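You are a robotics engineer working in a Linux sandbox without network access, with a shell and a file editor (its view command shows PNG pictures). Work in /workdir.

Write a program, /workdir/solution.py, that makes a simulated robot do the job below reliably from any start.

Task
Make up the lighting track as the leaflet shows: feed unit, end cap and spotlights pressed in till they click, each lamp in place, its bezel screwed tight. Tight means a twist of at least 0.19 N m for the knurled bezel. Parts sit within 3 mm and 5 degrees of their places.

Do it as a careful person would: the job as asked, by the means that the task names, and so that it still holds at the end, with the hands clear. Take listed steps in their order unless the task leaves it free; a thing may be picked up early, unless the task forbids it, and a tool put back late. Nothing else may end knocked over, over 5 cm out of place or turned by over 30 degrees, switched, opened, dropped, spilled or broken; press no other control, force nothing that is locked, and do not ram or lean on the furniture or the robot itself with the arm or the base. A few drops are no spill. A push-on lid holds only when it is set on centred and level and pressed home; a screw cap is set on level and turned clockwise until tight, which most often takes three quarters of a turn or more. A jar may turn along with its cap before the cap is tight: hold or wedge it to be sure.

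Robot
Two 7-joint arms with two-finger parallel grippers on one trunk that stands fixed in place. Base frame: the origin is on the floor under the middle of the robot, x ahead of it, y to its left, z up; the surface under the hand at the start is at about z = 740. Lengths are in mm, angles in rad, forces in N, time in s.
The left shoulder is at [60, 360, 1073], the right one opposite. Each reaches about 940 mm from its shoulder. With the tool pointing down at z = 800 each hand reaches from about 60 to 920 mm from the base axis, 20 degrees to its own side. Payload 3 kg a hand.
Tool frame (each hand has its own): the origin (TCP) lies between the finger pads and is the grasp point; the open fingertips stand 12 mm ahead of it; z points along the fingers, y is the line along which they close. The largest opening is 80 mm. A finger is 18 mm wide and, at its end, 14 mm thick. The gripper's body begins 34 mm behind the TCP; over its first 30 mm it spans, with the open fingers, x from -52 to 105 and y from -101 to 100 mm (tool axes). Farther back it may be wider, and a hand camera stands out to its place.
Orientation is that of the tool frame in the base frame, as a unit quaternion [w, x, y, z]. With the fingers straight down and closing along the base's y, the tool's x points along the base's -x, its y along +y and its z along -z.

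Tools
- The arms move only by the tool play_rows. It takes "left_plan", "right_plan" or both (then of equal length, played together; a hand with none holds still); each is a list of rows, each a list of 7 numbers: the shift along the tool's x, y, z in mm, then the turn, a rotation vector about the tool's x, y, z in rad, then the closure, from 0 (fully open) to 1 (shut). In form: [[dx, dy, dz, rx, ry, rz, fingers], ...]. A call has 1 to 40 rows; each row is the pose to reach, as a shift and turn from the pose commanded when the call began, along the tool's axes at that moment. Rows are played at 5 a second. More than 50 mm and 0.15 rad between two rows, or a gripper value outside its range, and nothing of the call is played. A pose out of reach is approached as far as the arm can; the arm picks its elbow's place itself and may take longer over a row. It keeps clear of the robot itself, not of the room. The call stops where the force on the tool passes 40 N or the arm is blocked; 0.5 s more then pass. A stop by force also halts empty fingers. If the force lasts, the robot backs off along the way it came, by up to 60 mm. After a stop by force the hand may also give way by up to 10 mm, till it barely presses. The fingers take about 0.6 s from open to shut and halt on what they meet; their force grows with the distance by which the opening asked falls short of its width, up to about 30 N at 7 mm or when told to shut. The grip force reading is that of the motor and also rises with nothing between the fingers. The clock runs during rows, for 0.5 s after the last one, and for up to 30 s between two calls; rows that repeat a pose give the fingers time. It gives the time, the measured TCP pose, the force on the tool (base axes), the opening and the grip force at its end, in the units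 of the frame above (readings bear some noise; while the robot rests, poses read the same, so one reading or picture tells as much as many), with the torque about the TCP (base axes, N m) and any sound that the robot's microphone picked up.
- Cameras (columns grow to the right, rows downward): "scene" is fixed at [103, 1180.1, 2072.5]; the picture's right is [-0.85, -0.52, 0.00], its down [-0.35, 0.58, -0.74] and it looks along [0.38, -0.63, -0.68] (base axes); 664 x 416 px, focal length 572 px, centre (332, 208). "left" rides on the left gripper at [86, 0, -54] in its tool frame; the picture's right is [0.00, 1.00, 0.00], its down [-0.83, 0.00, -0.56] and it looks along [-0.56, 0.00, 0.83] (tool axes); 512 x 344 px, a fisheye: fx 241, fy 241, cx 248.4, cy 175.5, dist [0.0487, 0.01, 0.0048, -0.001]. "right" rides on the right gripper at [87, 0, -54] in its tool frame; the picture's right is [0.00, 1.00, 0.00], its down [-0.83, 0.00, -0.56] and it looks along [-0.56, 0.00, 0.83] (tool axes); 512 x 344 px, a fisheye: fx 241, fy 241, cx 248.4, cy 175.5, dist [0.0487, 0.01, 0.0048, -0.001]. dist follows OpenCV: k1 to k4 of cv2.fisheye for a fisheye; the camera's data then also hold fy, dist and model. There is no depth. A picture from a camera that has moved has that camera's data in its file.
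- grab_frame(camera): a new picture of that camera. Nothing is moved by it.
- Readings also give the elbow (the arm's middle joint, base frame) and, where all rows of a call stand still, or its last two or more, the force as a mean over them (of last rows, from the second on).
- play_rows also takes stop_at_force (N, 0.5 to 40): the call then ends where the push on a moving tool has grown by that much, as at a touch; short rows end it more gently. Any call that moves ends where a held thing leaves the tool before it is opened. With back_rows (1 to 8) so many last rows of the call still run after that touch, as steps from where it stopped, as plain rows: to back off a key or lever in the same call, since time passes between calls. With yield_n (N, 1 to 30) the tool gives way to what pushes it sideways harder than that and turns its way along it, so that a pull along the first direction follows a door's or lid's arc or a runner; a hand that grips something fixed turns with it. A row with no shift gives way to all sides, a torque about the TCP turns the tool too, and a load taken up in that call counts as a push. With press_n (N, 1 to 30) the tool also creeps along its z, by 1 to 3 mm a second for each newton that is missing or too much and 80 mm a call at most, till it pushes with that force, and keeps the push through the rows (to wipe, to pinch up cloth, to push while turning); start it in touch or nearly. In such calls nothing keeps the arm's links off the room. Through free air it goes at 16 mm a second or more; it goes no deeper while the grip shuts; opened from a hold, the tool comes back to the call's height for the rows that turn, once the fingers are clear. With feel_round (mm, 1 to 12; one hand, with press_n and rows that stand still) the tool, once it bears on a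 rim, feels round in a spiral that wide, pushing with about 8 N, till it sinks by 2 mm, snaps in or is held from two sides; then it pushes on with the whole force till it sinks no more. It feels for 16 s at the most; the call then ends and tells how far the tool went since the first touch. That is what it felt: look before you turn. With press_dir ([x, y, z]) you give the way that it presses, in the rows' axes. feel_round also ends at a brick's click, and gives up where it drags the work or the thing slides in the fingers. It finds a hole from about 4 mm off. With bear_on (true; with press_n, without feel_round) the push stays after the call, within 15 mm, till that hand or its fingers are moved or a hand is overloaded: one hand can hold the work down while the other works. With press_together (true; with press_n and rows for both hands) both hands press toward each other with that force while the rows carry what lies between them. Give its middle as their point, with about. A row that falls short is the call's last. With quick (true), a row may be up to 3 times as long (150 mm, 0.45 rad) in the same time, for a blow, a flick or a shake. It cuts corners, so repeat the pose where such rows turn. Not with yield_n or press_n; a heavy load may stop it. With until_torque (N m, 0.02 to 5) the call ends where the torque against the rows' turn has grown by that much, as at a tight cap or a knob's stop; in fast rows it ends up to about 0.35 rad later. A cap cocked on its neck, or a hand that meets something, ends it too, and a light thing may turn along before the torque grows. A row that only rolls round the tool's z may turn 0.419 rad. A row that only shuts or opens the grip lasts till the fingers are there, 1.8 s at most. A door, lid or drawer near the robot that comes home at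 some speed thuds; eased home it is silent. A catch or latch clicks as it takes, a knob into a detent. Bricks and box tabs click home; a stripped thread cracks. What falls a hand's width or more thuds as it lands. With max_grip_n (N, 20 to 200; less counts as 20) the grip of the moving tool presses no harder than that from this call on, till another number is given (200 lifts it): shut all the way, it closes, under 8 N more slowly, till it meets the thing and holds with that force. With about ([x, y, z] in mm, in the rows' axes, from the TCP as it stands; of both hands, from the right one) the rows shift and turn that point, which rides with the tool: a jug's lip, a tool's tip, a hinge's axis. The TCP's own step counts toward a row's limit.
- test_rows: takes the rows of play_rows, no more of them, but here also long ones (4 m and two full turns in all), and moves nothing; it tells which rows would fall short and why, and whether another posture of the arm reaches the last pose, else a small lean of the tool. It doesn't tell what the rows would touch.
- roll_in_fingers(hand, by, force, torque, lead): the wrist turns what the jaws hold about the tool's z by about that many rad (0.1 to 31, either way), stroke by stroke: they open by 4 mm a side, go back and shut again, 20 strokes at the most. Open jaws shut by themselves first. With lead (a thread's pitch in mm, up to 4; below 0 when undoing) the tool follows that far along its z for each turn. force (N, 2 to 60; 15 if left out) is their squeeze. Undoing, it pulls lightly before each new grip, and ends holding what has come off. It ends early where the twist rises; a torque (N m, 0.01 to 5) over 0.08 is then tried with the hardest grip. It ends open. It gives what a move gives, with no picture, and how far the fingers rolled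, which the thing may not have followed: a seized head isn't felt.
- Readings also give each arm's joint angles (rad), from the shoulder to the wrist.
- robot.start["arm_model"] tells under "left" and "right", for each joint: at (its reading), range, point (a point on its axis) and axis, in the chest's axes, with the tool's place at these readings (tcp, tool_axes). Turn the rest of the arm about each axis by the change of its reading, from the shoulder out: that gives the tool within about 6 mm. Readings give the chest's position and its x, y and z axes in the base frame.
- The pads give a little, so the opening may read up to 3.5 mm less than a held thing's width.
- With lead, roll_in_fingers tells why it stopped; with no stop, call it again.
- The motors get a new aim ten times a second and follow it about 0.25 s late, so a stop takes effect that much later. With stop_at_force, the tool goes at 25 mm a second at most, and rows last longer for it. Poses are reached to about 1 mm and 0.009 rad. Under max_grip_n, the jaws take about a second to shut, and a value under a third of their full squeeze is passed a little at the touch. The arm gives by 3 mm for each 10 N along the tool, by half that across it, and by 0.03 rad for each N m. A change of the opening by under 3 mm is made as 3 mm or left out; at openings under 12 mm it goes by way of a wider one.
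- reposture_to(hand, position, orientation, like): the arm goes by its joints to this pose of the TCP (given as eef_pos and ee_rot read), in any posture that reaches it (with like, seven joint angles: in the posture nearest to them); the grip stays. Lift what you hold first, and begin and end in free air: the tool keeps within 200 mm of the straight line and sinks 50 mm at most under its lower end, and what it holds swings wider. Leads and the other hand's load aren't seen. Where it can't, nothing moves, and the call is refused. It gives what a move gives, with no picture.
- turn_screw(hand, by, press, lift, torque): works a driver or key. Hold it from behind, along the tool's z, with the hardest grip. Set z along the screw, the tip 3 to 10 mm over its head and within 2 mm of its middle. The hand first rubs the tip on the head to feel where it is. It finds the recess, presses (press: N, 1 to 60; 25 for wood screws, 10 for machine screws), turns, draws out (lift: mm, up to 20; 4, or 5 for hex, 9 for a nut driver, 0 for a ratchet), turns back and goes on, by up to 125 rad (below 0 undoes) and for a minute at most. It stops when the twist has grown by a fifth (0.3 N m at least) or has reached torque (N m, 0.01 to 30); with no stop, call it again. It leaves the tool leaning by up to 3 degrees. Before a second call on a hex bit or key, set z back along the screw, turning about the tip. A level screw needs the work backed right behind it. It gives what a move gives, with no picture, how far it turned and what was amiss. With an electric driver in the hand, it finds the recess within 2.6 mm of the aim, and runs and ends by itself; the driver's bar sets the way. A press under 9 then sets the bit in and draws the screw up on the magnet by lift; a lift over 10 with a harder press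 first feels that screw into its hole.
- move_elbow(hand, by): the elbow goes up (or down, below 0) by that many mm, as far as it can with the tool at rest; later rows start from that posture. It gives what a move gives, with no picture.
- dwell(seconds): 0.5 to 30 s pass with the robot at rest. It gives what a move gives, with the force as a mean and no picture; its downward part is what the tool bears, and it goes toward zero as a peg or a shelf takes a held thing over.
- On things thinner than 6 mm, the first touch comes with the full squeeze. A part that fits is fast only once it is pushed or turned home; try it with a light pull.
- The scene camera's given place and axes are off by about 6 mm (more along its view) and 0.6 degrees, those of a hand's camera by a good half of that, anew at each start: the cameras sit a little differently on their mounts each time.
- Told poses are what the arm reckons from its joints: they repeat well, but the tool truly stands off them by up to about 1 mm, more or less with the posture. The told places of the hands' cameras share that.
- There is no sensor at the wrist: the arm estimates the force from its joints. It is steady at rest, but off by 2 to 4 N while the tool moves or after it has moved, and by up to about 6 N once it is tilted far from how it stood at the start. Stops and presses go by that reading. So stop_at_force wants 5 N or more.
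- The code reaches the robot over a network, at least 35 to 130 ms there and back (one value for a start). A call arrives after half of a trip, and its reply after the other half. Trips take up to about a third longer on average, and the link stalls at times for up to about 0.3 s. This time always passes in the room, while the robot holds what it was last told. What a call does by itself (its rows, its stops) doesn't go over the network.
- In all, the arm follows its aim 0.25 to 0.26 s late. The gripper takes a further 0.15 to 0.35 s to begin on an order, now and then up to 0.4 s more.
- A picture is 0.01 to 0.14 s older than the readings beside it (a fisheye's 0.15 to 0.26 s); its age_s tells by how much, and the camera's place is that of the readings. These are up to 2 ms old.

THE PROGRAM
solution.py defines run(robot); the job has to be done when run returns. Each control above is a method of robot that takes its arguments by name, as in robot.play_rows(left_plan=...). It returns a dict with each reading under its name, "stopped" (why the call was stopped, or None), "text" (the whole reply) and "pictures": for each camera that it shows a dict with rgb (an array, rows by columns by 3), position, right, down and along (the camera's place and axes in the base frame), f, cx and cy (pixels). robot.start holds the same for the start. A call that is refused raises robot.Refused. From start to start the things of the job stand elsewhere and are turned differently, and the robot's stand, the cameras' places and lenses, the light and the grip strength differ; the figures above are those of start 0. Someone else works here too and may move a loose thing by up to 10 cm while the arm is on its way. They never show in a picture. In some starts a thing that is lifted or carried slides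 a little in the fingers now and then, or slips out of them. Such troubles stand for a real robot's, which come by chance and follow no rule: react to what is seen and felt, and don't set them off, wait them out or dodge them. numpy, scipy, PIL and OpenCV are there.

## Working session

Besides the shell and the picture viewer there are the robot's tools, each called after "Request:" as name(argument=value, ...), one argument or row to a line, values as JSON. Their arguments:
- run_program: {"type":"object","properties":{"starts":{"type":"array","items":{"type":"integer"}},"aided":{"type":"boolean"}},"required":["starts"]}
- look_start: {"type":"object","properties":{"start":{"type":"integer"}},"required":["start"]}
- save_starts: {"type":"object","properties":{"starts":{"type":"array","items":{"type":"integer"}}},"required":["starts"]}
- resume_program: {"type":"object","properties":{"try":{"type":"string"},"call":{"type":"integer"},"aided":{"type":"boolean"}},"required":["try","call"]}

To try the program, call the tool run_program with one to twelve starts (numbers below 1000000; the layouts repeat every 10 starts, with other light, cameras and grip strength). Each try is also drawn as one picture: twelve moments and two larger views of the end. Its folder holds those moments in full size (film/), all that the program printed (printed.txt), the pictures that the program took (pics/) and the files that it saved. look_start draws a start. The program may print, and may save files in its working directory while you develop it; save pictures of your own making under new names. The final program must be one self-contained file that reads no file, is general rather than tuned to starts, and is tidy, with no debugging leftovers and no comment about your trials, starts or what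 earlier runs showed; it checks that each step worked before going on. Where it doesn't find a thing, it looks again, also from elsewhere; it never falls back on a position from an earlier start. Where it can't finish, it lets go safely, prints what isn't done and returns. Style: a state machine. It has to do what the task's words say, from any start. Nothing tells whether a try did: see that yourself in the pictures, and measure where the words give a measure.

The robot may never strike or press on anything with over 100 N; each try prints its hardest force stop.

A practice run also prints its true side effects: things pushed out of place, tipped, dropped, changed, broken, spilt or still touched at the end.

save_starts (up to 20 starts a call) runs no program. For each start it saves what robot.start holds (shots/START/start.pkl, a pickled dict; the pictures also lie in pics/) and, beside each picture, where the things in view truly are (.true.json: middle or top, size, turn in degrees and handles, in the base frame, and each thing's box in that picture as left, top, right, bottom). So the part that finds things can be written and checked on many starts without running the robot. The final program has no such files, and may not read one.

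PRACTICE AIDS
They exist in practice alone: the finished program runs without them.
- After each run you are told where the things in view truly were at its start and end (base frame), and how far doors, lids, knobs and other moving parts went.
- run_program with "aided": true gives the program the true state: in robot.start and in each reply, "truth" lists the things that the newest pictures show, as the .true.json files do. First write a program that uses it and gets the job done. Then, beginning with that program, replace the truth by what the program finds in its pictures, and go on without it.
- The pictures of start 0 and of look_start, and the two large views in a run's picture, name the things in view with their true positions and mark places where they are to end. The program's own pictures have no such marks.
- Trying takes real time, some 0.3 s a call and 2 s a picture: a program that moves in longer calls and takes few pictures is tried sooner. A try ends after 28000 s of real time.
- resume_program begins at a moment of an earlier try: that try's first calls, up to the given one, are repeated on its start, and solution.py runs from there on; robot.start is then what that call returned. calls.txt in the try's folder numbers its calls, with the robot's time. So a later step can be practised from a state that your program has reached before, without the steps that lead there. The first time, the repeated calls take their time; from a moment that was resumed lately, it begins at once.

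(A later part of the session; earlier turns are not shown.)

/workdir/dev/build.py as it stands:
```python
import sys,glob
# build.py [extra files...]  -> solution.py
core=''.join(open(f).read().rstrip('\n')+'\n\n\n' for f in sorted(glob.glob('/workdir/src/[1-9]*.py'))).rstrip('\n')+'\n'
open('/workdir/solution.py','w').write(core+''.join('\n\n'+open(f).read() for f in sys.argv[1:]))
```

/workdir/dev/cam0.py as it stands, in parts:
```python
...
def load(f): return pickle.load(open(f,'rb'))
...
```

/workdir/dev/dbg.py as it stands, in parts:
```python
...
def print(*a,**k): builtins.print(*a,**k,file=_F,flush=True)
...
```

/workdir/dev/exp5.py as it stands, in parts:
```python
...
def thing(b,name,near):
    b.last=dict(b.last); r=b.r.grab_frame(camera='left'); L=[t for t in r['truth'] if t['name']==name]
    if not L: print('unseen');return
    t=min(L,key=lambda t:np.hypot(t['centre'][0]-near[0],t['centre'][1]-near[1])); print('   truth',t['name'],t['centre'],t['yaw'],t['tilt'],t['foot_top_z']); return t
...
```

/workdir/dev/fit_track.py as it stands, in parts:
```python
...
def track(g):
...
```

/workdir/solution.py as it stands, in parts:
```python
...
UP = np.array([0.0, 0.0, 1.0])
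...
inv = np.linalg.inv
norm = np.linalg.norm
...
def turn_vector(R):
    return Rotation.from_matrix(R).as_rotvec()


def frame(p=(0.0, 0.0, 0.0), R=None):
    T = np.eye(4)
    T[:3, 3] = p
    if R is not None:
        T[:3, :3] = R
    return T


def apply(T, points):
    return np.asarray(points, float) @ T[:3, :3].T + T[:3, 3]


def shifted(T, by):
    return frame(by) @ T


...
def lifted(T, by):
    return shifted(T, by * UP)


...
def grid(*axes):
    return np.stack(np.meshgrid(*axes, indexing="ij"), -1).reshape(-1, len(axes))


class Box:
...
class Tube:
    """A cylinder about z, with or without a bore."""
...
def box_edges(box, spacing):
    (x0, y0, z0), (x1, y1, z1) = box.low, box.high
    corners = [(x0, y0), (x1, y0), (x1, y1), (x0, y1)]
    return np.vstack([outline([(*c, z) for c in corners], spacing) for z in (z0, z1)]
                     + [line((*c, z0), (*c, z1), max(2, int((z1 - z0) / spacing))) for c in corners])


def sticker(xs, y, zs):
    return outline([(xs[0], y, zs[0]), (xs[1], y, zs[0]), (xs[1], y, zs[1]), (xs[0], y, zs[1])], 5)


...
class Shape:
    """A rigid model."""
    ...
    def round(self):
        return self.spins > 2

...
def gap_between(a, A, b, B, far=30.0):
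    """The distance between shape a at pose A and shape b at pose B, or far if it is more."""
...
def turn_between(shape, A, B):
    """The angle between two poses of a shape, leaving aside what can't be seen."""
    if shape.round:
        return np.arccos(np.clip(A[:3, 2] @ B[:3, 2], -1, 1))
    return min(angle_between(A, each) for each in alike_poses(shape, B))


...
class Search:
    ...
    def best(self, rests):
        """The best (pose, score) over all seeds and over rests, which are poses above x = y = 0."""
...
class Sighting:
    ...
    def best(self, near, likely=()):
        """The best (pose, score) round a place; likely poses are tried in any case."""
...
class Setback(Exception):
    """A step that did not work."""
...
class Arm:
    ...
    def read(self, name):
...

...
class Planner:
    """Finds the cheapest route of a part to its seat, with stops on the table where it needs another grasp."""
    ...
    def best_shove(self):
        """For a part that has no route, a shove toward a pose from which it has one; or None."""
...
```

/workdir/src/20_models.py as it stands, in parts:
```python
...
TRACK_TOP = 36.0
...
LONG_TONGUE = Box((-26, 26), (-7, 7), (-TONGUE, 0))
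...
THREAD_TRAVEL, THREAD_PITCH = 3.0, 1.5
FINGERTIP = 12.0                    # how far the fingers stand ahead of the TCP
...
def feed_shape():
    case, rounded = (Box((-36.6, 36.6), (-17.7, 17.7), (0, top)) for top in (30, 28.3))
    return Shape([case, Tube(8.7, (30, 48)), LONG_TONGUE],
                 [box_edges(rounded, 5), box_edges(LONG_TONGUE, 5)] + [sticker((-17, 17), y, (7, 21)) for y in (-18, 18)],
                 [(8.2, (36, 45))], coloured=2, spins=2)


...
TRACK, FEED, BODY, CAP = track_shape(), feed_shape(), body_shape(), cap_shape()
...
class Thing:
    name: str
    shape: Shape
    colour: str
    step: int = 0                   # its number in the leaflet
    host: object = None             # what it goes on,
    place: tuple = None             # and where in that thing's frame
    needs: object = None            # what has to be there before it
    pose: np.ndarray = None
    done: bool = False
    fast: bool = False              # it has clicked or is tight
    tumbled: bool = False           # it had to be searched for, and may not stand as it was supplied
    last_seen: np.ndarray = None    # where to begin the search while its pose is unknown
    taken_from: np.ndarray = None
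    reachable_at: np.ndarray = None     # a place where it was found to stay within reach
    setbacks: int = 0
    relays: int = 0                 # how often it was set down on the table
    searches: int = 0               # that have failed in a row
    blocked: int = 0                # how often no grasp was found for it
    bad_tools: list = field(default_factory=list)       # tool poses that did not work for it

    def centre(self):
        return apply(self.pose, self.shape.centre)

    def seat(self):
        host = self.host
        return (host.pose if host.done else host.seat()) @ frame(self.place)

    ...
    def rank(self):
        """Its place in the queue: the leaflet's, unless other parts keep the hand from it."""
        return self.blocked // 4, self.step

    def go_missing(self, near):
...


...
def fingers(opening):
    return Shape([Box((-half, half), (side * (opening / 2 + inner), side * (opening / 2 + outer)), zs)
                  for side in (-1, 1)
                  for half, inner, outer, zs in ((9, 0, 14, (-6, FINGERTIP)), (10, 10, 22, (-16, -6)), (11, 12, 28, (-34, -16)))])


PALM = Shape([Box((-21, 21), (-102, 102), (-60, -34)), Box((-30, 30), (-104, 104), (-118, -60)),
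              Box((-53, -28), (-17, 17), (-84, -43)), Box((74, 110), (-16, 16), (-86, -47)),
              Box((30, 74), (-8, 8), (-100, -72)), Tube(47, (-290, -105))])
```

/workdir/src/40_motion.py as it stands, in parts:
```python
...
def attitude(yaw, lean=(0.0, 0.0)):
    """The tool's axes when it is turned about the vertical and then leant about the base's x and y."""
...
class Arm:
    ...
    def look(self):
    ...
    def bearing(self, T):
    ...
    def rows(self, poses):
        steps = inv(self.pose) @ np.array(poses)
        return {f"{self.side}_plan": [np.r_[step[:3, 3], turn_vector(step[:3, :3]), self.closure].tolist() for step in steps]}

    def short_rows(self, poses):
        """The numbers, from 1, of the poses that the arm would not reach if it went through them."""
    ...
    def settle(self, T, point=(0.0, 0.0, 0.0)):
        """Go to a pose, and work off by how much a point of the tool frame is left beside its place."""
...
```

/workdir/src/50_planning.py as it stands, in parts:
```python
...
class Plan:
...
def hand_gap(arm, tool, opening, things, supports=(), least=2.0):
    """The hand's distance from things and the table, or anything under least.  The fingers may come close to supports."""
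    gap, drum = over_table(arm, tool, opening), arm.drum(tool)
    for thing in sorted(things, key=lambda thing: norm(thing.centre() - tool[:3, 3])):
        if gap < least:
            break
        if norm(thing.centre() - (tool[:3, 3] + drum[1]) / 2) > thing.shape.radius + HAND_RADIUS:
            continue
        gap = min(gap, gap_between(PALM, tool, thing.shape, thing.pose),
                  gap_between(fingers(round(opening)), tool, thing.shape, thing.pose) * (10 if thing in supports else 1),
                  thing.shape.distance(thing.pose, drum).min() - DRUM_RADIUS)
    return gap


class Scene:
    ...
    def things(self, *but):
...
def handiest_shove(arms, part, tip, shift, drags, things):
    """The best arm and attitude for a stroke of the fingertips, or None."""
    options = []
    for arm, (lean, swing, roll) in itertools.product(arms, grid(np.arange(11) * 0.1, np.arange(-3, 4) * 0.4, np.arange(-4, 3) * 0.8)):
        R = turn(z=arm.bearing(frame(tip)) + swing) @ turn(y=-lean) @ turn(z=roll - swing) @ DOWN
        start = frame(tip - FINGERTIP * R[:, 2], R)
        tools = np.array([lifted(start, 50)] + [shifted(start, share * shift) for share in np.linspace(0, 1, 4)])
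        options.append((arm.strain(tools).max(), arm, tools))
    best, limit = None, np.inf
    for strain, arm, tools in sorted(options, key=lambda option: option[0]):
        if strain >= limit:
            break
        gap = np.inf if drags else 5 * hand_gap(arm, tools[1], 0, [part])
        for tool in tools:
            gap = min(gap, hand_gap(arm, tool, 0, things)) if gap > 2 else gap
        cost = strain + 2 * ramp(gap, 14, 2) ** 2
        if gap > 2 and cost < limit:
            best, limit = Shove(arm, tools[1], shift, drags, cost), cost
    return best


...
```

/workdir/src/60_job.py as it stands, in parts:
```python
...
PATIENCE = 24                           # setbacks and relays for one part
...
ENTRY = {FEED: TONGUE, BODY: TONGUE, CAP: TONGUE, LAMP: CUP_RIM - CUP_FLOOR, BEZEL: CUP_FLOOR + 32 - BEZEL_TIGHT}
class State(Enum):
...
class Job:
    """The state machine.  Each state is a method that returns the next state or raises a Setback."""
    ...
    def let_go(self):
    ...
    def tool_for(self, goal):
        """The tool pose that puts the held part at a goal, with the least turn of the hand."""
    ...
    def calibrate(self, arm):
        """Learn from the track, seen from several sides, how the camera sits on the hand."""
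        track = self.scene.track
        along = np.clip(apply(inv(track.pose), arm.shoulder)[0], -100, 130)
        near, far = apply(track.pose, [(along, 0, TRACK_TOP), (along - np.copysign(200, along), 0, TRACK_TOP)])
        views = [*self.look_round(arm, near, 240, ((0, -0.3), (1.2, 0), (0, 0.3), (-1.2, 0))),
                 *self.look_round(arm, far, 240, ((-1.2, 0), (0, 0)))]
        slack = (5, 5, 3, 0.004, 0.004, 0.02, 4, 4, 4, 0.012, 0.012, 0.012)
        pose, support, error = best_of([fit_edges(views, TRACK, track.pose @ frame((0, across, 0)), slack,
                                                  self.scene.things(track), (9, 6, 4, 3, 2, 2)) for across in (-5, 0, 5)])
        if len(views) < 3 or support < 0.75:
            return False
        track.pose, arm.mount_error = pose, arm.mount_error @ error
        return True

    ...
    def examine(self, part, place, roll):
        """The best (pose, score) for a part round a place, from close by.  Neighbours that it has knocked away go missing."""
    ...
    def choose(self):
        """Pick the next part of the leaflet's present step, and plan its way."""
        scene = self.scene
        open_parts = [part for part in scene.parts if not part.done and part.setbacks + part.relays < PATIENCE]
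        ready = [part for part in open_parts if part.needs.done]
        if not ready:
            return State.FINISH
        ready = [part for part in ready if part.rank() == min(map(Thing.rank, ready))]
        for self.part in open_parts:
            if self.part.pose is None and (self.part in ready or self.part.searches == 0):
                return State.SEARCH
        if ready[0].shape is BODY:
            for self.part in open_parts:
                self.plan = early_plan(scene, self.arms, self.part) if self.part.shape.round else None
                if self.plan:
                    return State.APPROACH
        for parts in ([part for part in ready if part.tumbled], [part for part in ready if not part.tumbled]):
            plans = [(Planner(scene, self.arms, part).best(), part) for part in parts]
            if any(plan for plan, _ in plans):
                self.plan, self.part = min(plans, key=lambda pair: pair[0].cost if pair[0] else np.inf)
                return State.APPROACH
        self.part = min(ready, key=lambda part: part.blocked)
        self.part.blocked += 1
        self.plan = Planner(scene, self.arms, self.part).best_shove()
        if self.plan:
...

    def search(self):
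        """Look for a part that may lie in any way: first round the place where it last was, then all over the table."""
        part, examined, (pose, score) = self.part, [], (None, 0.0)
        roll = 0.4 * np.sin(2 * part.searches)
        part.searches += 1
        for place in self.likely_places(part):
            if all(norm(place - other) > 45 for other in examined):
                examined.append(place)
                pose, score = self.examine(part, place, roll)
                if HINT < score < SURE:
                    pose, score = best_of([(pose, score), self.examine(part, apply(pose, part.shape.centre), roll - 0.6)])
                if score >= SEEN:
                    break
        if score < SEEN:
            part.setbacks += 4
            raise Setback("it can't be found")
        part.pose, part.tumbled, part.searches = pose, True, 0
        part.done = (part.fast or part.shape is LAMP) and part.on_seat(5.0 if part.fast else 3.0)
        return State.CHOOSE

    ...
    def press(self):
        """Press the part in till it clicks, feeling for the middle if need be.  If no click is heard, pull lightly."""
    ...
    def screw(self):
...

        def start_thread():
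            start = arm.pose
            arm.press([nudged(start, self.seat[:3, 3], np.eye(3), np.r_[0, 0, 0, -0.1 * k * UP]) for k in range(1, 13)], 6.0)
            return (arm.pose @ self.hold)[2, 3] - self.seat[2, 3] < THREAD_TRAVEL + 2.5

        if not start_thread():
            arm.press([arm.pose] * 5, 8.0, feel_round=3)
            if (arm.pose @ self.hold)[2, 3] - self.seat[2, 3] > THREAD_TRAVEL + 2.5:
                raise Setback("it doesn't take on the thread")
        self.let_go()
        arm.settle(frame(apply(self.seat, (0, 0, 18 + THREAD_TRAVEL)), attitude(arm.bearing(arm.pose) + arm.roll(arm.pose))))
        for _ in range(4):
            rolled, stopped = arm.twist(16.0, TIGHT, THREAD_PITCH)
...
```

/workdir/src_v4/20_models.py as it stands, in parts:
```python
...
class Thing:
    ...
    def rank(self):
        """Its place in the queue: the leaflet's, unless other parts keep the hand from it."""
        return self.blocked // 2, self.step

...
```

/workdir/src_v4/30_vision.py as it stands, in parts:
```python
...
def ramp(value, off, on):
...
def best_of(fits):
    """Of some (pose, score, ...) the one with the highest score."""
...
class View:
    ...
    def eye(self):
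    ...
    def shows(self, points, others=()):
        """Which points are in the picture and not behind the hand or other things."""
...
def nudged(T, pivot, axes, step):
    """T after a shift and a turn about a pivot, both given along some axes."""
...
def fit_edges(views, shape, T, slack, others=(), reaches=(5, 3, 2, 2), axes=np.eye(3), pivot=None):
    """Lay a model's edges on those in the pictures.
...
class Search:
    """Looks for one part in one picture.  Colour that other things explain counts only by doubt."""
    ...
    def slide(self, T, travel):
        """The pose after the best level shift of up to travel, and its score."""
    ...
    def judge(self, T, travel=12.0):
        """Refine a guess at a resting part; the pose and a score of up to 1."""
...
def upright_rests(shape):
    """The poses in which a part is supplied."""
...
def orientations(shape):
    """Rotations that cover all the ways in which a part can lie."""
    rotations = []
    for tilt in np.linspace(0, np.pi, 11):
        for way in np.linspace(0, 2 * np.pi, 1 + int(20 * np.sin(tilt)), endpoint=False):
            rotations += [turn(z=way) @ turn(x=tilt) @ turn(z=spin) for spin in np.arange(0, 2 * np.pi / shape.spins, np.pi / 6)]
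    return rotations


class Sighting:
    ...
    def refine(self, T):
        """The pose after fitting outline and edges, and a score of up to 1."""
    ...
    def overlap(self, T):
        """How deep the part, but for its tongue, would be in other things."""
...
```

```bash
cd /workdir; cat > dev/mkres.py <<'E'
# mkres.py run viewnumber missing-part -> dev/res.py
import sys,pickle,glob,numpy as np
run,n,name=sys.argv[1],int(sys.argv[2]),sys.argv[3]
R=[pickle.load(open(f,'rb')) for f in sorted(glob.glob(f'/workdir/runs/{run}/v*.pkl'))[:n+1]]; r=R[-1]
mounts={x['side']:x['mount'].tolist() for x in R}
st=pickle.load(open(f'/workdir/shots/{int(run.split("start")[1])%10+10}/start.pkl','rb'))
poses={k:(v[0].tolist(),v[1]) for k,v in r['poses'].items()}
open('/workdir/dev/res.py','w').write(f'''
_init=Job.__init__
def _init2(j,spy):
    L,R=spy._r.grab_frame(camera='left'),spy._r.grab_frame(camera='right')
    spy.start=dict(L,arm_model={st['arm_model']!r},pictures=dict(left=L['pictures']['left'],right=R['pictures']['right'])); spy.start['chest position']={list(st['chest position'])!r}
    _init(j,spy); poses={poses!r}; mounts={mounts!r}
    for t in [j.scene.track,j.scene.leaflet,j.scene.block]+j.scene.parts:
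        if t.name in poses: t.pose,t.done=np.array(poses[t.name][0]),poses[t.name][1]; t.fast=t.done
        if t.name=={name!r}: t.go_missing(t.centre())
    for a in j.arms: a.mount_error=np.array(mounts[a.side])
Job.__init__=_init2
Job.survey=lambda j:State.CHOOSE
_choose=Job.choose
Job.choose=lambda j:State.FINISH if next(p for p in j.scene.parts if p.name=={name!r}).done else _choose(j)
''')
print(r['call'],r['state'],list(poses))
E
python3 dev/mkres.py 017_start47 44 "black spotlight"; python3 dev/build.py dev/dbg.py dev/res.py
```

```text
151 approach ['track', 'leaflet', 'block', 'feed unit', 'end cap', 'black spotlight', 'white spotlight', 'gold spotlight', 'orange lamp', 'pink lamp', 'green lamp', 'black bezel', 'white bezel', 'gold bezel']
```

Request:
resume_program(
  try="017_start47",
  call=151,
  aided=true,
)

```text
start 47: the program crashed; ended at 469 s after 2 calls; force stops 0; side effects: none; picture: runs/022_start47/film.png
truly, at the start (base frame, mm): lamp module middle [607.0, -138.0, 756.0], turned -53.0 degrees; lamp module middle [601.0, -281.0, 756.0], turned -68.0 degrees; lamp module middle [681.0, -122.0, 756.0], turned -66.0 degrees; track feed unit middle [822.0, 433.0, 778.0], turned -105.0 degrees; track end cap middle [823.0, 5.0, 754.0], turned -103.0 degrees; spotlight body middle [931.0, 503.0, 806.0], turned -105.0 degrees; knurled bezel middle [799.0, -312.0, 754.0], turned -71.0 degrees; spotlight body middle [848.0, 526.0, 806.0], turned -105.0 degrees; knurled bezel middle [757.0, -213.0, 754.0], turned -71.0 degrees; spotlight body middle [905.0, 410.0, 806.0], turned -105.0 degrees; knurled bezel middle [767.0, -92.0, 754.0], turned -78.0 degrees; leaflet middle [1025.0, 118.0, 873.0], turned -83.0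 degrees; slotted block middle [876.0, 468.0, 751.0], turned -105.0 degrees
truly, at the end (base frame, mm): lamp module middle [607.0, -138.0, 756.0], turned -53.0 degrees; lamp module middle [601.0, -281.0, 756.0], turned -68.0 degrees; lamp module middle [725.0, 34.0, 876.0], turned -59.0 degrees; track feed unit middle [725.0, 305.0, 792.0], turned -90.0 degrees; track end cap middle [725.0, -40.0, 774.0], turned -91.0 degrees; spotlight body middle [830.0, 153.0, 766.0], turned 170.0 degrees; knurled bezel middle [799.0, -312.0, 754.0], turned -71.0 degrees; spotlight body middle [725.0, 125.0, 820.0], turned -90.0 degrees; knurled bezel middle [757.0, -213.0, 754.0], turned -71.0 degrees; spotlight body middle [725.0, 35.0, 820.0], turned -90.0 degrees; knurled bezel middle [767.0, -92.0, 754.0], turned -78.0 degrees
[-0.9999792584629452, 0.0021319954490639954, 0.006077601443279017, 34.80547273051579], [0.006087365603260726, 0.0046036259308400345, 0.9999708748800139, 774.3510230770066], [0.0, 0.0, 0.0, 1.0]], True), 'orange lamp': ([[1.0, 0.0, 0.0, 607.3988220301204], [0.0, 1.0, 0.0, -138.81143274016313], [0.0, 0.0, 1.0, 740.0], [0.0, 0.0, 0.0, 1.0]], False), 'pink lamp': ([[1.0, 0.0, 0.0, 601.7524859910266], [0.0, 1.0, 0.0, -281.11099691864086], [0.0, 0.0, 1.0, 740.0], [0.0, 0.0, 0.0, 1.0]], False), 'green lamp': ([[-0.003930921388139573, 0.9999818186851552, -0.0045727624220392, 725.3276035593369], [-0.9999830201805284, -0.003911171583791184, 0.004319963827472728, 34.23627735908748], [0.004302000426405757, 0.004589666215564191, 0.9999802136824306, 857.2671090171544], [0.0, 0.0, 0.0, 1.0]], True), 'black bezel': ([[1.0, 0.0, 0.0, 799.1202376489821], [0.0, 1.0, 0.0, -312.00937168658635], [0.0, 0.0, 1.0, 740.0], [0.0, 0.0, 0.0, 1.0]], False), 'white bezel': ([[1.0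, 0.0, 0.0, 755.1004967103111], [0.0, 1.0, 0.0, -211.59079709566112], [0.0, 0.0, 1.0, 739.9999999999999], [0.0, 0.0, 0.0, 1.0]], False), 'gold bezel': ([[1.0, 0.0, 0.0, 764.1200880023705], [0.0, 1.0, 0.0, -92.02865025178713], [0.0, 0.0, 1.0, 740.0], [0.0, 0.0, 0.0, 1.0]], False)}; mounts={'right': [[0.9999961578460181, 0.0018799546642370621, 0.0020371705039344593, 5.490087138455523], [-0.0018807594492971924, 0.999998154064474, 0.00039320673761868055, -0.2548479100543538], [-0.0020364275326086576, -0.00039703665453295217, 0.9999978476600835, -2.4181236226896106], [0.0, 0.0, 0.0, 1.0]], 'left': [[0.9999940840297417, -0.0005610353840327487, 0.0033936919152424173, 0.10005726284130993], [0.0005461758431308962, 0.9999902677066053, 0.004377920056385752, -2.1455159313877683], [-0.003396115054897106, -0.004376040604197771, 0.999984658217897, 1.6704859962470644], [0.0, 0.0, 0.0, 1.0]]}
    ~~~~~^^^^^^^
  File "solution.py", line 1474, in __init__
    self.arms = [Arm(robot, "left"), Arm(robot, "right")]
                 ~~~^^^^^^^^^^^^^^^
  File "solution.py", line 857, in __init__
    self.lens = inv(self.pose) @ told_camera(robot.start["pictures"][side])
                    ^^^^^^^^^
  File "solution.py", line 871, in pose
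    return frame(self.read("eef_pos"), Rotation.from_quat(np.roll(self.read("ee_rot"), -1)).as_matrix())
                 ~~~~~~~~~^^^^^^^^^^^
  File "solution.py", line 867, in read
    return self.reading[f"{self.side}_{name}"]
           ~~~~~~~~~~~~^^^^^^^^^^^^^^^^^^^^^^^
KeyError: 'left_eef_pos'
```

```bash
cd /workdir; r=$(ls -d runs/022_*); grep -E "^(APPROACH|SHOVE|[a-z]+ [a-z]+: |Trace)|examine|play \[14|Error" $r/log.txt | sed 's/near\[[^]]*\]//; s/ | stopped.*/ STOP/' | cut -c1-170
```

```text
(no output)
```

```bash
cd /workdir; sed -i "s/spy.start=dict(L,/spy.start=dict(spy._r.dwell(seconds=0.5),/; s/^    _init(j,spy); poses=/    _init(j,spy)\n    poses=/" dev/mkres.py; python3 dev/mkres.py 017_start47 44 "black spotlight" >/dev/null; python3 dev/build.py dev/dbg.py dev/res.py; grep -n "_init(j,spy)" solution.py | cut -c1-80
```

```text
2016:    _init(j,spy)
```

Request:
resume_program(
  try="017_start47",
  call=151,
  aided=true,
)

```text
start 47: the program ran to its end; ended at 1401 s after 239 calls; force stops 0; side effects: none; picture: runs/023_start47/film.png
truly, at the start (base frame, mm): lamp module middle [607.0, -138.0, 756.0], turned -53.0 degrees; lamp module middle [601.0, -281.0, 756.0], turned -68.0 degrees; lamp module middle [681.0, -122.0, 756.0], turned -66.0 degrees; track feed unit middle [822.0, 433.0, 778.0], turned -105.0 degrees; track end cap middle [823.0, 5.0, 754.0], turned -103.0 degrees; spotlight body middle [931.0, 503.0, 806.0], turned -105.0 degrees; knurled bezel middle [799.0, -312.0, 754.0], turned -71.0 degrees; spotlight body middle [848.0, 526.0, 806.0], turned -105.0 degrees; knurled bezel middle [757.0, -213.0, 754.0], turned -71.0 degrees; spotlight body middle [905.0, 410.0, 806.0], turned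 -105.0 degrees; knurled bezel middle [767.0, -92.0, 754.0], turned -78.0 degrees; leaflet middle [1025.0, 118.0, 873.0], turned -83.0 degrees; slotted block middle [876.0, 468.0, 751.0], turned -105.0 degrees
truly, at the end (base frame, mm): lamp module middle [607.0, -138.0, 756.0], turned -53.0 degrees; lamp module middle [725.0, 125.0, 876.0], turned -31.0 degrees; lamp module middle [725.0, 34.0, 876.0], turned -59.0 degrees; track feed unit middle [725.0, 305.0, 792.0], turned -90.0 degrees; track end cap middle [725.0, -40.0, 774.0], turned -91.0 degrees; spotlight body middle [725.0, 215.0, 820.0], turned 90.0 degrees; knurled bezel middle [799.0, -312.0, 754.0], turned -71.0 degrees; spotlight body middle [725.0, 125.0, 820.0], turned -90.0 degrees; knurled bezel middle [725.0, 125.0, 883.0], turned -53.0 degrees; spotlight body middle [725.0, 35.0, 820.0], turned -90.0 degrees; knurled bezel middle [725.0, 35.0, 883.0], turned -2.0 degrees
/workdir/runs/023_start47 undone ['orange lamp', 'black bezel'] setbacks {'white bezel': 1}
```

```bash
cd /workdir; r=$(ls -d runs/023_*); grep -E "^(APPROACH|SHOVE|[a-z]+ [a-z]+: |Trace)|examine|play \[14|Error" $r/log.txt | sed 's/near\[[^]]*\]//; s/ | stopped.*/ STOP/' | cut -c1-170
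```

```text
    examine black spotlight v1-4  q0.86 [829.8 152.6 763.7] err[-0.2 -0.4 -2.3] yaw0.1 tilt90.2/90 cpu23
APPROACH gold bezel #12 t499.3 right [560.  20.] at[764.1 -92.  740. ] c1.60 z18 w56.0 tilt0.00/0.00 roll-0.8/0.0 up1.00/1.00 cpu31
SHOVE black spotlight #25 left at[829.8 152.6 763.7] axis[-0.2 -1.  -0. ] from[824.5 242.  769.2] by[ 36.  -62.4   0. ] dragFalse c0.79 tilt0.30
    #30 l play [14.0] z769.8 F[0.3, 1.4, 0.9] Mz0.04 w0.0 g24.9
    examine black spotlight v8-11  q0.77 [822.7 112.6 762.6] err[-0.3 -0.4 -2.4] yaw-0.0 tilt90.1/90 cpu29
SHOVE black spotlight #43 left at[822.7 112.6 762.6] axis[-0.5 -0.8 -0. ] from[827.3 200.7 768.6] by[ 16.  -27.7   0. ] dragFalse c0.38 tilt0.10
    #46 l play [14.0] z767.4 F[-0.1, 1.2, 0.3] Mz0.09 w0.0 g21.6
    examine black spotlight v13-16  q0.74 [819.1  97.5 762.6] err[-0.9 -0.5 -2.4] yaw-0.3 tilt90.2/90 cpu25
SHOVE black spotlight #58 left at[819.1  97.5 762.6] axis[-0.7 -0.7 -0. ] from[818.5 176.3 768.5] by[ -0. -72.   0.] dragFalse c0.97 tilt0.10
    #62 l play [14.0] z768.9 F[1.1, 1.1, -0.4] Mz0.03 w0.0 g24.7
    examine black spotlight v18-21  q0.77 [821.   58.5 763.2] err[-1.  -0.5 -2.8] yaw-0.1 tilt89.3/90 cpu23
SHOVE black spotlight #75 left at[821.   58.5 763.2] axis[-0.9 -0.4  0. ] from[833.3 129.3 768.7] by[ 16.  -27.7   0. ] dragFalse c0.94 tilt0.30
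    #79 l play [14.0] z768.3 F[0.3, 1.1, -0.4] Mz0.11 w0.0 g25.2
    examine black spotlight v23-26  q0.81 [825.3  44.9 762.9] err[-0.7 -0.1 -2.1] yaw-0.4 tilt89.5/90 cpu25
APPROACH pink lamp #92 t884.2 right [ 500. -240.] at[ 601.8 -281.1  740. ] c1.62 z26 w38.0 tilt0.00/0.00 roll-0.0/-0.0 up1.00/1.00 cpu280
APPROACH pink lamp #105 t936.9 left seat at[ 500.4 -240.1  740.1] c0.02 z26 w38.0 tilt0.00/0.01 roll0.0/-0.0 up1.00/1.00 cpu282
APPROACH gold bezel #119 t967.9 left seat at[560.9  20.2 740.1] c0.02 z18 w56.0 tilt0.00/0.01 roll-0.1/0.1 up1.00/1.00 cpu284
APPROACH white bezel #138 t1060.2 right [560.  20.] at[ 756.  -210.3  740. ] c1.56 z18 w56.0 tilt0.00/0.00 roll0.1/0.0 up1.00/1.00 cpu286
APPROACH white bezel #152 t1096.1 left seat at[560.3  19.7 740.1] c0.05 z18 w56.0 tilt0.00/0.01 roll-0.1/-0.3 up1.00/1.00 cpu288
white bezel: it has slipped out of the fingers
    examine white bezel v39-42  q0.84 [559.7  21.1 753.1] err[-0.3  0.1 -0.9] tilt0.4/0 cpu9
APPROACH white bezel #173 t1140.8 left seat at[559.6  21.1 738.8] c0.05 z18 w56.0 tilt0.01/0.01 roll-0.1/-0.3 up1.00/1.00 cpu297
APPROACH black spotlight #194 t1244.5 left [487.5 169.7] at[867.9  56.  762.5] c8.88 z65 w52.0 tilt0.34/0.24 roll-2.5/-0.3 up0.01/0.00 cpu318
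    examine black spotlight v49-52  q0.87 [519.9 141.  764.1] err[-0.1 -0.  -1.9] yaw0.9 tilt90.4/90 cpu30
APPROACH black spotlight #218 t1323.6 left seat at[487.9 171.1 764.4] c4.05 z85 w52.0 tilt0.90/0.71 roll-0.2/-2.3 up-0.01/1.00 cpu360
```

```bash
cd /workdir; python3 - <<'E'
def sub(f,a,b):
    s=open(f).read(); assert s.count(a)==1,(f,a,s.count(a)); open(f,'w').write(s.replace(a,b))
J,Mo='src/60_job.py','src/20_models.py'
s=open(J).read()
a=s.index('        for parts in ([part for part in ready if part.tumbled]'); b=s.index('    def search(self):')
s=s[:a]+'''        fallen = [part for part in ready if part.tumbled and part.relays < PATIENCE / 3]
        for parts in (fallen, [part for part in ready if part not in fallen]):
            plans = [(Planner(scene, self.arms, part).best(), part) for part in parts]
            if any(plan for plan, _ in plans):
                self.plan, self.part = min(plans, key=lambda pair: pair[0].cost if pair[0] else np.inf)
                return State.APPROACH
            for self.part in parts:
                self.plan = Planner(scene, self.arms, self.part).best_shove()
                if self.plan:
                    return State.SHOVE
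        self.part = min(ready, key=lambda part: part.blocked)
        self.part.blocked += 1
        self.part.setbacks += 3
        self.part.go_missing(self.part.centre())
        raise Setback("no grasp is in reach and clear")

'''+s[b:]
open(J,'w').write(s)
sub(Mo,'return self.blocked // 4, self.step','return self.blocked // 2, self.step')
sub(Mo,'# its number in the leaflet','# its turn in the order of the job')
sub(Mo,'# how often it was set down on the table','# how often it was set down on the table, or shoved')
sub(Mo,'# how often no grasp was found for it','# how often neither a grasp nor a shove was found for it')
E
python3 dev/build.py; awk 'length>120{print FILENAME": "FNR": "length}' src/*.py | wc -l; awk 'length>125{print FILENAME": "FNR": "$0}' src/*.py; python3 - <<'E'
import ast,collections,re
s=open('/workdir/solution.py').read(); t=ast.parse(s)
names=collections.Counter(re.findall(r'[A-Za-z_]\w*',s))
defs=set()
for n in ast.walk(t):
    if isinstance(n,(ast.FunctionDef,ast.ClassDef)): defs.add(n.name)
    elif isinstance(n,ast.Name) and isinstance(n.ctx,ast.Store): defs.add(n.id)
    elif isinstance(n,ast.Attribute) and isinstance(n.ctx,ast.Store): defs.add(n.attr)
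    elif isinstance(n,ast.alias): defs.add(n.asname or n.name)
print('once:',[d for d in defs if names[d]==1])
for f in ast.walk(t):
    if isinstance(f,ast.FunctionDef):
        st={n.id for n in ast.walk(f) if isinstance(n,ast.Name) and isinstance(n.ctx,ast.Store)}|{a.arg for a in f.args.args}; ld={n.id for n in ast.walk(f) if isinstance(n,ast.Name) and isinstance(n.ctx,ast.Load)}
        if st-ld-{'_','self'}: print(f.name,st-ld-{'_','self'})
print(len(s.split('\n')))
E
```

```text
26
src/20_models.py: 128:                   for half, inner, outer, zs in ((9, 0, 14, (-6, FINGERTIP)), (10, 10, 22, (-16, -6)), (11, 12, 28, (-34, -16)))])
src/30_vision.py: 388:             rotations += [turn(z=way) @ turn(x=tilt) @ turn(z=spin) for spin in np.arange(0, 2 * np.pi / shape.spins, np.pi / 6)]
src/30_vision.py: 452:             fits += [self.refine(nudged(T, apply(T, shape.centre), T[:3, :3], np.r_[0, 0, 0, np.pi * axis])) for axis in np.eye(3)]
src/40_motion.py: 124:         return {f"{self.side}_plan": [np.r_[step[:3, 3], turn_vector(step[:3, :3]), self.closure].tolist() for step in steps]}
src/50_planning.py: 115:     tips = np.minimum(FINGERTIP * tools[..., 2, 2], 0) - 9 * np.abs(tools[..., 2, 0]) - (openings / 2 + 14) * np.abs(tools[..., 2, 1])
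src/50_planning.py: 164:         costs = (norm(spots - part.seat()[:3, 3], axis=1) + norm(spots - part.centre(), axis=1)) / 300 + 2 * ramp(room, 90, 40)
src/50_planning.py: 381:     for arm, (lean, swing, roll) in itertools.product(arms, grid(np.arange(11) * 0.1, np.arange(-3, 4) * 0.4, np.arange(-4, 3) * 0.8)):
src/60_job.py: 140:         pose, score = best_of([Search(view, part, self.scene.things(part)).best(upright_rests(part.shape)) for view in views])
src/60_job.py: 172:         """The best (pose, score) for a part round a place, from close by.  Neighbours that it has knocked away go missing."""
src/60_job.py: 179:             fits = [Search(view, other, others, 0.6).judge(other.pose) for view in views if view.shows(other.centre()[None], others)[0]]
src/60_job.py: 371:         arm.settle(lifted(self.tool_for(self.seat), ENTRY[part.shape] + 5), apply(self.hold, (0, 0, part.shape.bounds.low[2])))
src/60_job.py: 434:         part.pose, support, _ = fit_edges([self.arm.look()], part.shape, self.seat, slack, self.scene.things(part), (5, 3, 2, 2))
once: ['survey', 'screw', 'choose', '__post_init__', 'set_down', 'recover', 'insert', 'carry', 'approach']
1921
```

```bash
cd /workdir; awk 'length>120 && length<=125{print FILENAME": "FNR": "$0}' src/*.py
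```

```text
src/20_models.py: 39:                  [box_edges(rounded, 5), box_edges(LONG_TONGUE, 5)] + [sticker((-17, 17), y, (7, 21)) for y in (-18, 18)],
src/20_models.py: 103:         return norm(self.pose[:3, 3] - seat[:3, 3]) < within and turn_between(self.shape, self.pose, seat) < 0.03 * within
src/30_vision.py: 3: ALIKE = {"white": ("white", "grey"), "grey": ("white", "grey", "black"), "black": ("black", "grey", "white", "gold", "wood")}
src/30_vision.py: 251:     outside = np.vstack([grid(np.linspace(-170, 170, 5), [-60, 60], [TRACK_TOP]), grid([-222, 222], [-8, 8], [TRACK_TOP])])
src/30_vision.py: 262:     outside = np.vstack([grid(np.linspace(-198, 198, 7), [-16], [0]), grid([-228, 228], [0], [10, 100, 150]) @ SHEET_LEAN.T])
src/30_vision.py: 370:                 guesses.append(self.slide(shifted(rest, place - apply(rest, self.shape.centre)), 0.7 * self.shape.radius))
src/30_vision.py: 447:             if len(guesses) < 10 and all(turn_between(shape, T, other) > 0.5 for other in guesses) and self.overlap(T) < 12:
src/50_planning.py: 121:     """The hand's distance from things and the table, or anything under least.  The fingers may come close to supports."""
src/50_planning.py: 129:                   gap_between(fingers(round(opening)), tool, thing.shape, thing.pose) * (10 if thing in supports else 1),
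src/50_planning.py: 328:         return Plan(arm, turned @ goal.tools[k], goal.widths[k], goal.chosen[number] @ inv(turned), goal is self.seat, cost)
src/60_job.py: 132:                                                   self.scene.things(track), (9, 6, 4, 3, 2, 2)) for across in (-5, 0, 5)])
src/60_job.py: 258:                     pose, score = best_of([(pose, score), self.examine(part, apply(pose, part.shape.centre), roll - 0.6)])
src/60_job.py: 409:             arm.press([nudged(start, self.seat[:3, 3], np.eye(3), np.r_[0, 0, 0, -0.1 * k * UP]) for k in range(1, 13)], 6.0)
src/60_job.py: 417:         arm.settle(frame(apply(self.seat, (0, 0, 18 + THREAD_TRAVEL)), attitude(arm.bearing(arm.pose) + arm.roll(arm.pose))))
```

```bash
cd /workdir; python3 - <<'E'
def sub(f,a,b):
    s=open(f).read(); assert s.count(a)==1,(f,a,s.count(a)); open(f,'w').write(s.replace(a,b))
Mo,V,M,P,J=['src/'+n for n in('20_models.py','30_vision.py','40_motion.py','50_planning.py','60_job.py')]
sub(Mo,'''    return Shape([Box((-half, half), (side * (opening / 2 + inner), side * (opening / 2 + outer)), zs)
                  for side in (-1, 1)
                  for half, inner, outer, zs in ((9, 0, 14, (-6, FINGERTIP)), (10, 10, 22, (-16, -6)), (11, 12, 28, (-34, -16)))])
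''','''    pieces = (9, 0, 14, (-6, FINGERTIP)), (10, 10, 22, (-16, -6)), (11, 12, 28, (-34, -16))
    return Shape([Box((-half, half), (side * (opening / 2 + inner), side * (opening / 2 + outer)), zs)
                  for side in (-1, 1) for half, inner, outer, zs in pieces])
''')
sub(Mo,'''    return Shape([case, Tube(8.7, (30, 48)), LONG_TONGUE],
                 [box_edges(rounded, 5), box_edges(LONG_TONGUE, 5)] + [sticker((-17, 17), y, (7, 21)) for y in (-18, 18)],
''','''    labels = [sticker((-17, 17), y, (7, 21)) for y in (-18, 18)]
    return Shape([case, Tube(8.7, (30, 48)), LONG_TONGUE], [box_edges(rounded, 5), box_edges(LONG_TONGUE, 5)] + labels,
''')
sub(Mo,'''        return norm(self.pose[:3, 3] - seat[:3, 3]) < within and turn_between(self.shape, self.pose, seat) < 0.03 * within
''','''        return max(norm(self.pose[:3, 3] - seat[:3, 3]), turn_between(self.shape, self.pose, seat) / 0.03) < within
''')
sub(V,'''ALIKE = {"white": ("white", "grey"), "grey": ("white", "grey", "black"), "black": ("black", "grey", "white", "gold", "wood")}
''','''# The colours of things on which a colour may show, in their shade or their shine.
ALIKE = {"white": ("white", "grey"),
         "grey": ("white", "grey", "black"),
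         "black": ("black", "grey", "white", "gold", "wood")}
''')
sub(V,'''[TRACK_TOP]), grid([-222, 222]''','''[TRACK_TOP]),
                         grid([-222, 222]''')
sub(V,'''[-16], [0]), grid([-228, 228]''','''[-16], [0]),
                         grid([-228, 228]''')
sub(V,'''                guesses.append(self.slide(shifted(rest, place - apply(rest, self.shape.centre)), 0.7 * self.shape.radius))
''','''                guess = shifted(rest, place - apply(rest, self.shape.centre))
                guesses.append(self.slide(guess, 0.7 * self.shape.radius))
''')
sub(V,'''    rotations = []
    for tilt''','''    rotations, spins = [], np.arange(0, 2 * np.pi / shape.spins, np.pi / 6)
    for tilt''')
sub(V,'''for spin in np.arange(0, 2 * np.pi / shape.spins, np.pi / 6)]''','''for spin in spins]''')
sub(V,'''            if len(guesses) < 10 and all(turn_between(shape, T, other) > 0.5 for other in guesses) and self.overlap(T) < 12:
''','''            fresh = len(guesses) < 10 and all(turn_between(shape, T, other) > 0.5 for other in guesses)
            if fresh and self.overlap(T) < 12:
''')
sub(V,'''            fits += [self.refine(nudged(T, apply(T, shape.centre), T[:3, :3], np.r_[0, 0, 0, np.pi * axis])) for axis in np.eye(3)]
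''','''            flips = [nudged(T, apply(T, shape.centre), T[:3, :3], np.r_[0, 0, 0, np.pi * axis]) for axis in np.eye(3)]
            fits += map(self.refine, flips)
''')
sub(M,'''        steps = inv(self.pose) @ np.array(poses)
        return {f"{self.side}_plan": [np.r_[step[:3, 3], turn_vector(step[:3, :3]), self.closure].tolist() for step in steps]}
''','''        steps = inv(self.pose) @ np.array(poses)
        rows = [np.r_[step[:3, 3], turn_vector(step[:3, :3]), self.closure].tolist() for step in steps]
        return {f"{self.side}_plan": rows}
''')
sub(P,'''    tips = np.minimum(FINGERTIP * tools[..., 2, 2], 0) - 9 * np.abs(tools[..., 2, 0]) - (openings / 2 + 14) * np.abs(tools[..., 2, 1])
''','''    tips = (np.minimum(FINGERTIP * tools[..., 2, 2], 0)
            - 9 * np.abs(tools[..., 2, 0]) - (openings / 2 + 14) * np.abs(tools[..., 2, 1]))
''')
sub(P,'''    """The hand's distance from things and the table, or anything under least.  The fingers may come close to supports."""
''','''    """The hand's distance from things and the table, or anything under least.  Fingers may come close to supports."""
''')
sub(P,'''        gap = min(gap, gap_between(PALM, tool, thing.shape, thing.pose),
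                  gap_between(fingers(round(opening)), tool, thing.shape, thing.pose) * (10 if thing in supports else 1),
''','''        leeway = 10 if thing in supports else 1
        gap = min(gap, gap_between(PALM, tool, thing.shape, thing.pose),
                  gap_between(fingers(round(opening)), tool, thing.shape, thing.pose) * leeway,
''')
sub(P,'''        costs = (norm(spots - part.seat()[:3, 3], axis=1) + norm(spots - part.centre(), axis=1)) / 300 + 2 * ramp(room, 90, 40)
''','''        detour = norm(spots - part.seat()[:3, 3], axis=1) + norm(spots - part.centre(), axis=1)
        costs = detour / 300 + 2 * ramp(room, 90, 40)
''')
sub(P,'''        return Plan(arm, turned @ goal.tools[k], goal.widths[k], goal.chosen[number] @ inv(turned), goal is self.seat, cost)
''','''        return Plan(arm, turned @ goal.tools[k], goal.widths[k], goal.chosen[number] @ inv(turned),
                    goal is self.seat, cost)
''')
sub(P,'''    options = []
    for arm, (lean, swing, roll) in itertools.product(arms, grid(np.arange(11) * 0.1, np.arange(-3, 4) * 0.4, np.arange(-4, 3) * 0.8)):
''','''    options, angles = [], grid(np.arange(11) * 0.1, np.arange(-3, 4) * 0.4, np.arange(-4, 3) * 0.8)
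    for arm, (lean, swing, roll) in itertools.product(arms, angles):
''')
sub(J,'''        pose, support, error = best_of([fit_edges(views, TRACK, track.pose @ frame((0, across, 0)), slack,
                                                  self.scene.things(track), (9, 6, 4, 3, 2, 2)) for across in (-5, 0, 5)])
''','''        pose, support, error = best_of([fit_edges(views, TRACK, track.pose @ frame((0, across, 0)), slack,
                                                  self.scene.things(track), (9, 6, 4, 3, 2, 2))
                                        for across in (-5, 0, 5)])
''')
sub(J,'''        pose, score = best_of([Search(view, part, self.scene.things(part)).best(upright_rests(part.shape)) for view in views])
''','''        others, rests = self.scene.things(part), upright_rests(part.shape)
        pose, score = best_of([Search(view, part, others).best(rests) for view in views])
''')
sub(J,'''"""The best (pose, score) for a part round a place, from close by.  Neighbours that it has knocked away go missing."""''',
'''"""The best (pose, score) for a part round a place, from close by.  Neighbours that are gone go missing."""''')
sub(J,'''.judge(other.pose) for view in views if view.shows(other.centre()[None], others)[0]]''','''.judge(other.pose)
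                    for view in views if view.shows(other.centre()[None], others)[0]]''')
sub(J,'''                    pose, score = best_of([(pose, score), self.examine(part, apply(pose, part.shape.centre), roll - 0.6)])
''','''                    second = self.examine(part, apply(pose, part.shape.centre), roll - 0.6)
                    pose, score = best_of([(pose, score), second])
''')
sub(J,'''        arm.settle(lifted(self.tool_for(self.seat), ENTRY[part.shape] + 5), apply(self.hold, (0, 0, part.shape.bounds.low[2])))
''','''        foot = apply(self.hold, (0, 0, part.shape.bounds.low[2]))
        arm.settle(lifted(self.tool_for(self.seat), ENTRY[part.shape] + 5), foot)
''')
sub(J,'''        def start_thread():
            start = arm.pose
            arm.press([nudged(start, self.seat[:3, 3], np.eye(3), np.r_[0, 0, 0, -0.1 * k * UP]) for k in range(1, 13)], 6.0)
            return (arm.pose @ self.hold)[2, 3] - self.seat[2, 3] < THREAD_TRAVEL + 2.5

        if not start_thread():
            arm.press([arm.pose] * 5, 8.0, feel_round=3)
            if (arm.pose @ self.hold)[2, 3] - self.seat[2, 3] > THREAD_TRAVEL + 2.5:
                raise Setback("it doesn't take on the thread")
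        self.let_go()
        arm.settle(frame(apply(self.seat, (0, 0, 18 + THREAD_TRAVEL)), attitude(arm.bearing(arm.pose) + arm.roll(arm.pose))))
''','''        def on_thread():
            return (arm.pose @ self.hold)[2, 3] - self.seat[2, 3] < THREAD_TRAVEL + 2.5

        turns = [np.r_[0, 0, 0, -0.1 * k * UP] for k in range(1, 13)]
        arm.press([nudged(arm.pose, self.seat[:3, 3], np.eye(3), step) for step in turns], 6.0)
        if not on_thread():
            arm.press([arm.pose] * 5, 8.0, feel_round=3)
        if not on_thread():
            raise Setback("it doesn't take on the thread")
        self.let_go()
        upright = attitude(arm.bearing(arm.pose) + arm.roll(arm.pose))
        arm.settle(frame(apply(self.seat, (0, 0, 18 + THREAD_TRAVEL)), upright))
''')
sub(J,'''        part.pose, support, _ = fit_edges([self.arm.look()], part.shape, self.seat, slack, self.scene.things(part), (5, 3, 2, 2))
''','''        part.pose, support, _ = fit_edges([self.arm.look()], part.shape, self.seat, slack, self.scene.things(part))
''')
sub(J,'''            for self.part in open_parts:
                self.plan = early_plan''','''            for self.part in open_parts:
                self.plan = early_plan''')
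E
grep -n "def fit_edges" src/30_vision.py; python3 dev/build.py; awk 'length>120{print FNR": "$0}' solution.py; sed -n '/^def early_plan/,/^def way_down/p' src/50_planning.py; python3 -c "
import importlib.util as u; s=u.spec_from_file_location('s','solution.py'); m=u.module_from_spec(s); import sys; sys.modules['s']=m; s.loader.exec_module(m); print('ok')"; grep -nE "open\(|pickle|truth|import os|start [0-9]" solution.py
```

```text
157:def fit_edges(views, shape, T, slack, others=(), reaches=(5, 3, 2, 2), axes=np.eye(3), pivot=None):
def early_plan(scene, arms, part):
    """A relay for a part that the spotlights will be in the way of; or None."""
    if part.pose is None or (part.reachable_at is not None and norm(part.reachable_at - part.centre()) < 10):
        return None
    along, behind, _ = apply(inv(scene.track.pose), part.centre())
    shut_in = behind > 0 and abs(along - POCKETS[2]) < 255
    plan, later = None, None if shut_in else Planner(scene, arms, part, scene.with_spotlights(part)).best()
    if not later or later.cost > RELAY_COST + 0.9:
        plan = Planner(scene, arms, part).best(later.cost - 0.6 if later else np.inf, relayed=True)
    if not plan:
        part.reachable_at = part.centre()
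    return plan


def way_down(scene, arm, part, hold, skip):
ok
```

```bash
cd /workdir && python3 dev/build.py && wc -l solution.py && ls && ls src dev
```

```text
1939 solution.py
__pycache__
dev
pics
runs
shots
solution.py
src
src_v1
src_v2
src_v3
src_v4
start0
v
dev:
build.py
cam0.py
dbg.py
drop.py
drop2.py
drops.py
eng.py
exp2.py
exp3.py
exp4.py
exp5.py
exp6.py
exp7.py
exp8.py
fit_track.py
lib0.py
log.py
mkres.py
mont.py
off.py
res.py
sb.sh
scene10.pkl
scene11.pkl
scene12.pkl
scene13.pkl
scene14.pkl
scene15.pkl
scene16.pkl
scene17.pkl
scene18.pkl
scene19.pkl
t1.py
t10.py
t11.py
t12.py
t13.py
t14.py
t15.py
t16.py
t17.py
t18.py
t19.py
t2.py
t20.py
t21.py
t22.py
t23.py
t24.py
t25.py
t26.py
t27.py
t28.py
t29.py
t3.py
t30.py
t31.py
t4.py
t5.py
t6.py
t7.py
t8.py
t9.py
v.py

src:
10_geometry.py
20_models.py
30_vision.py
40_motion.py
50_planning.py
60_job.py
```

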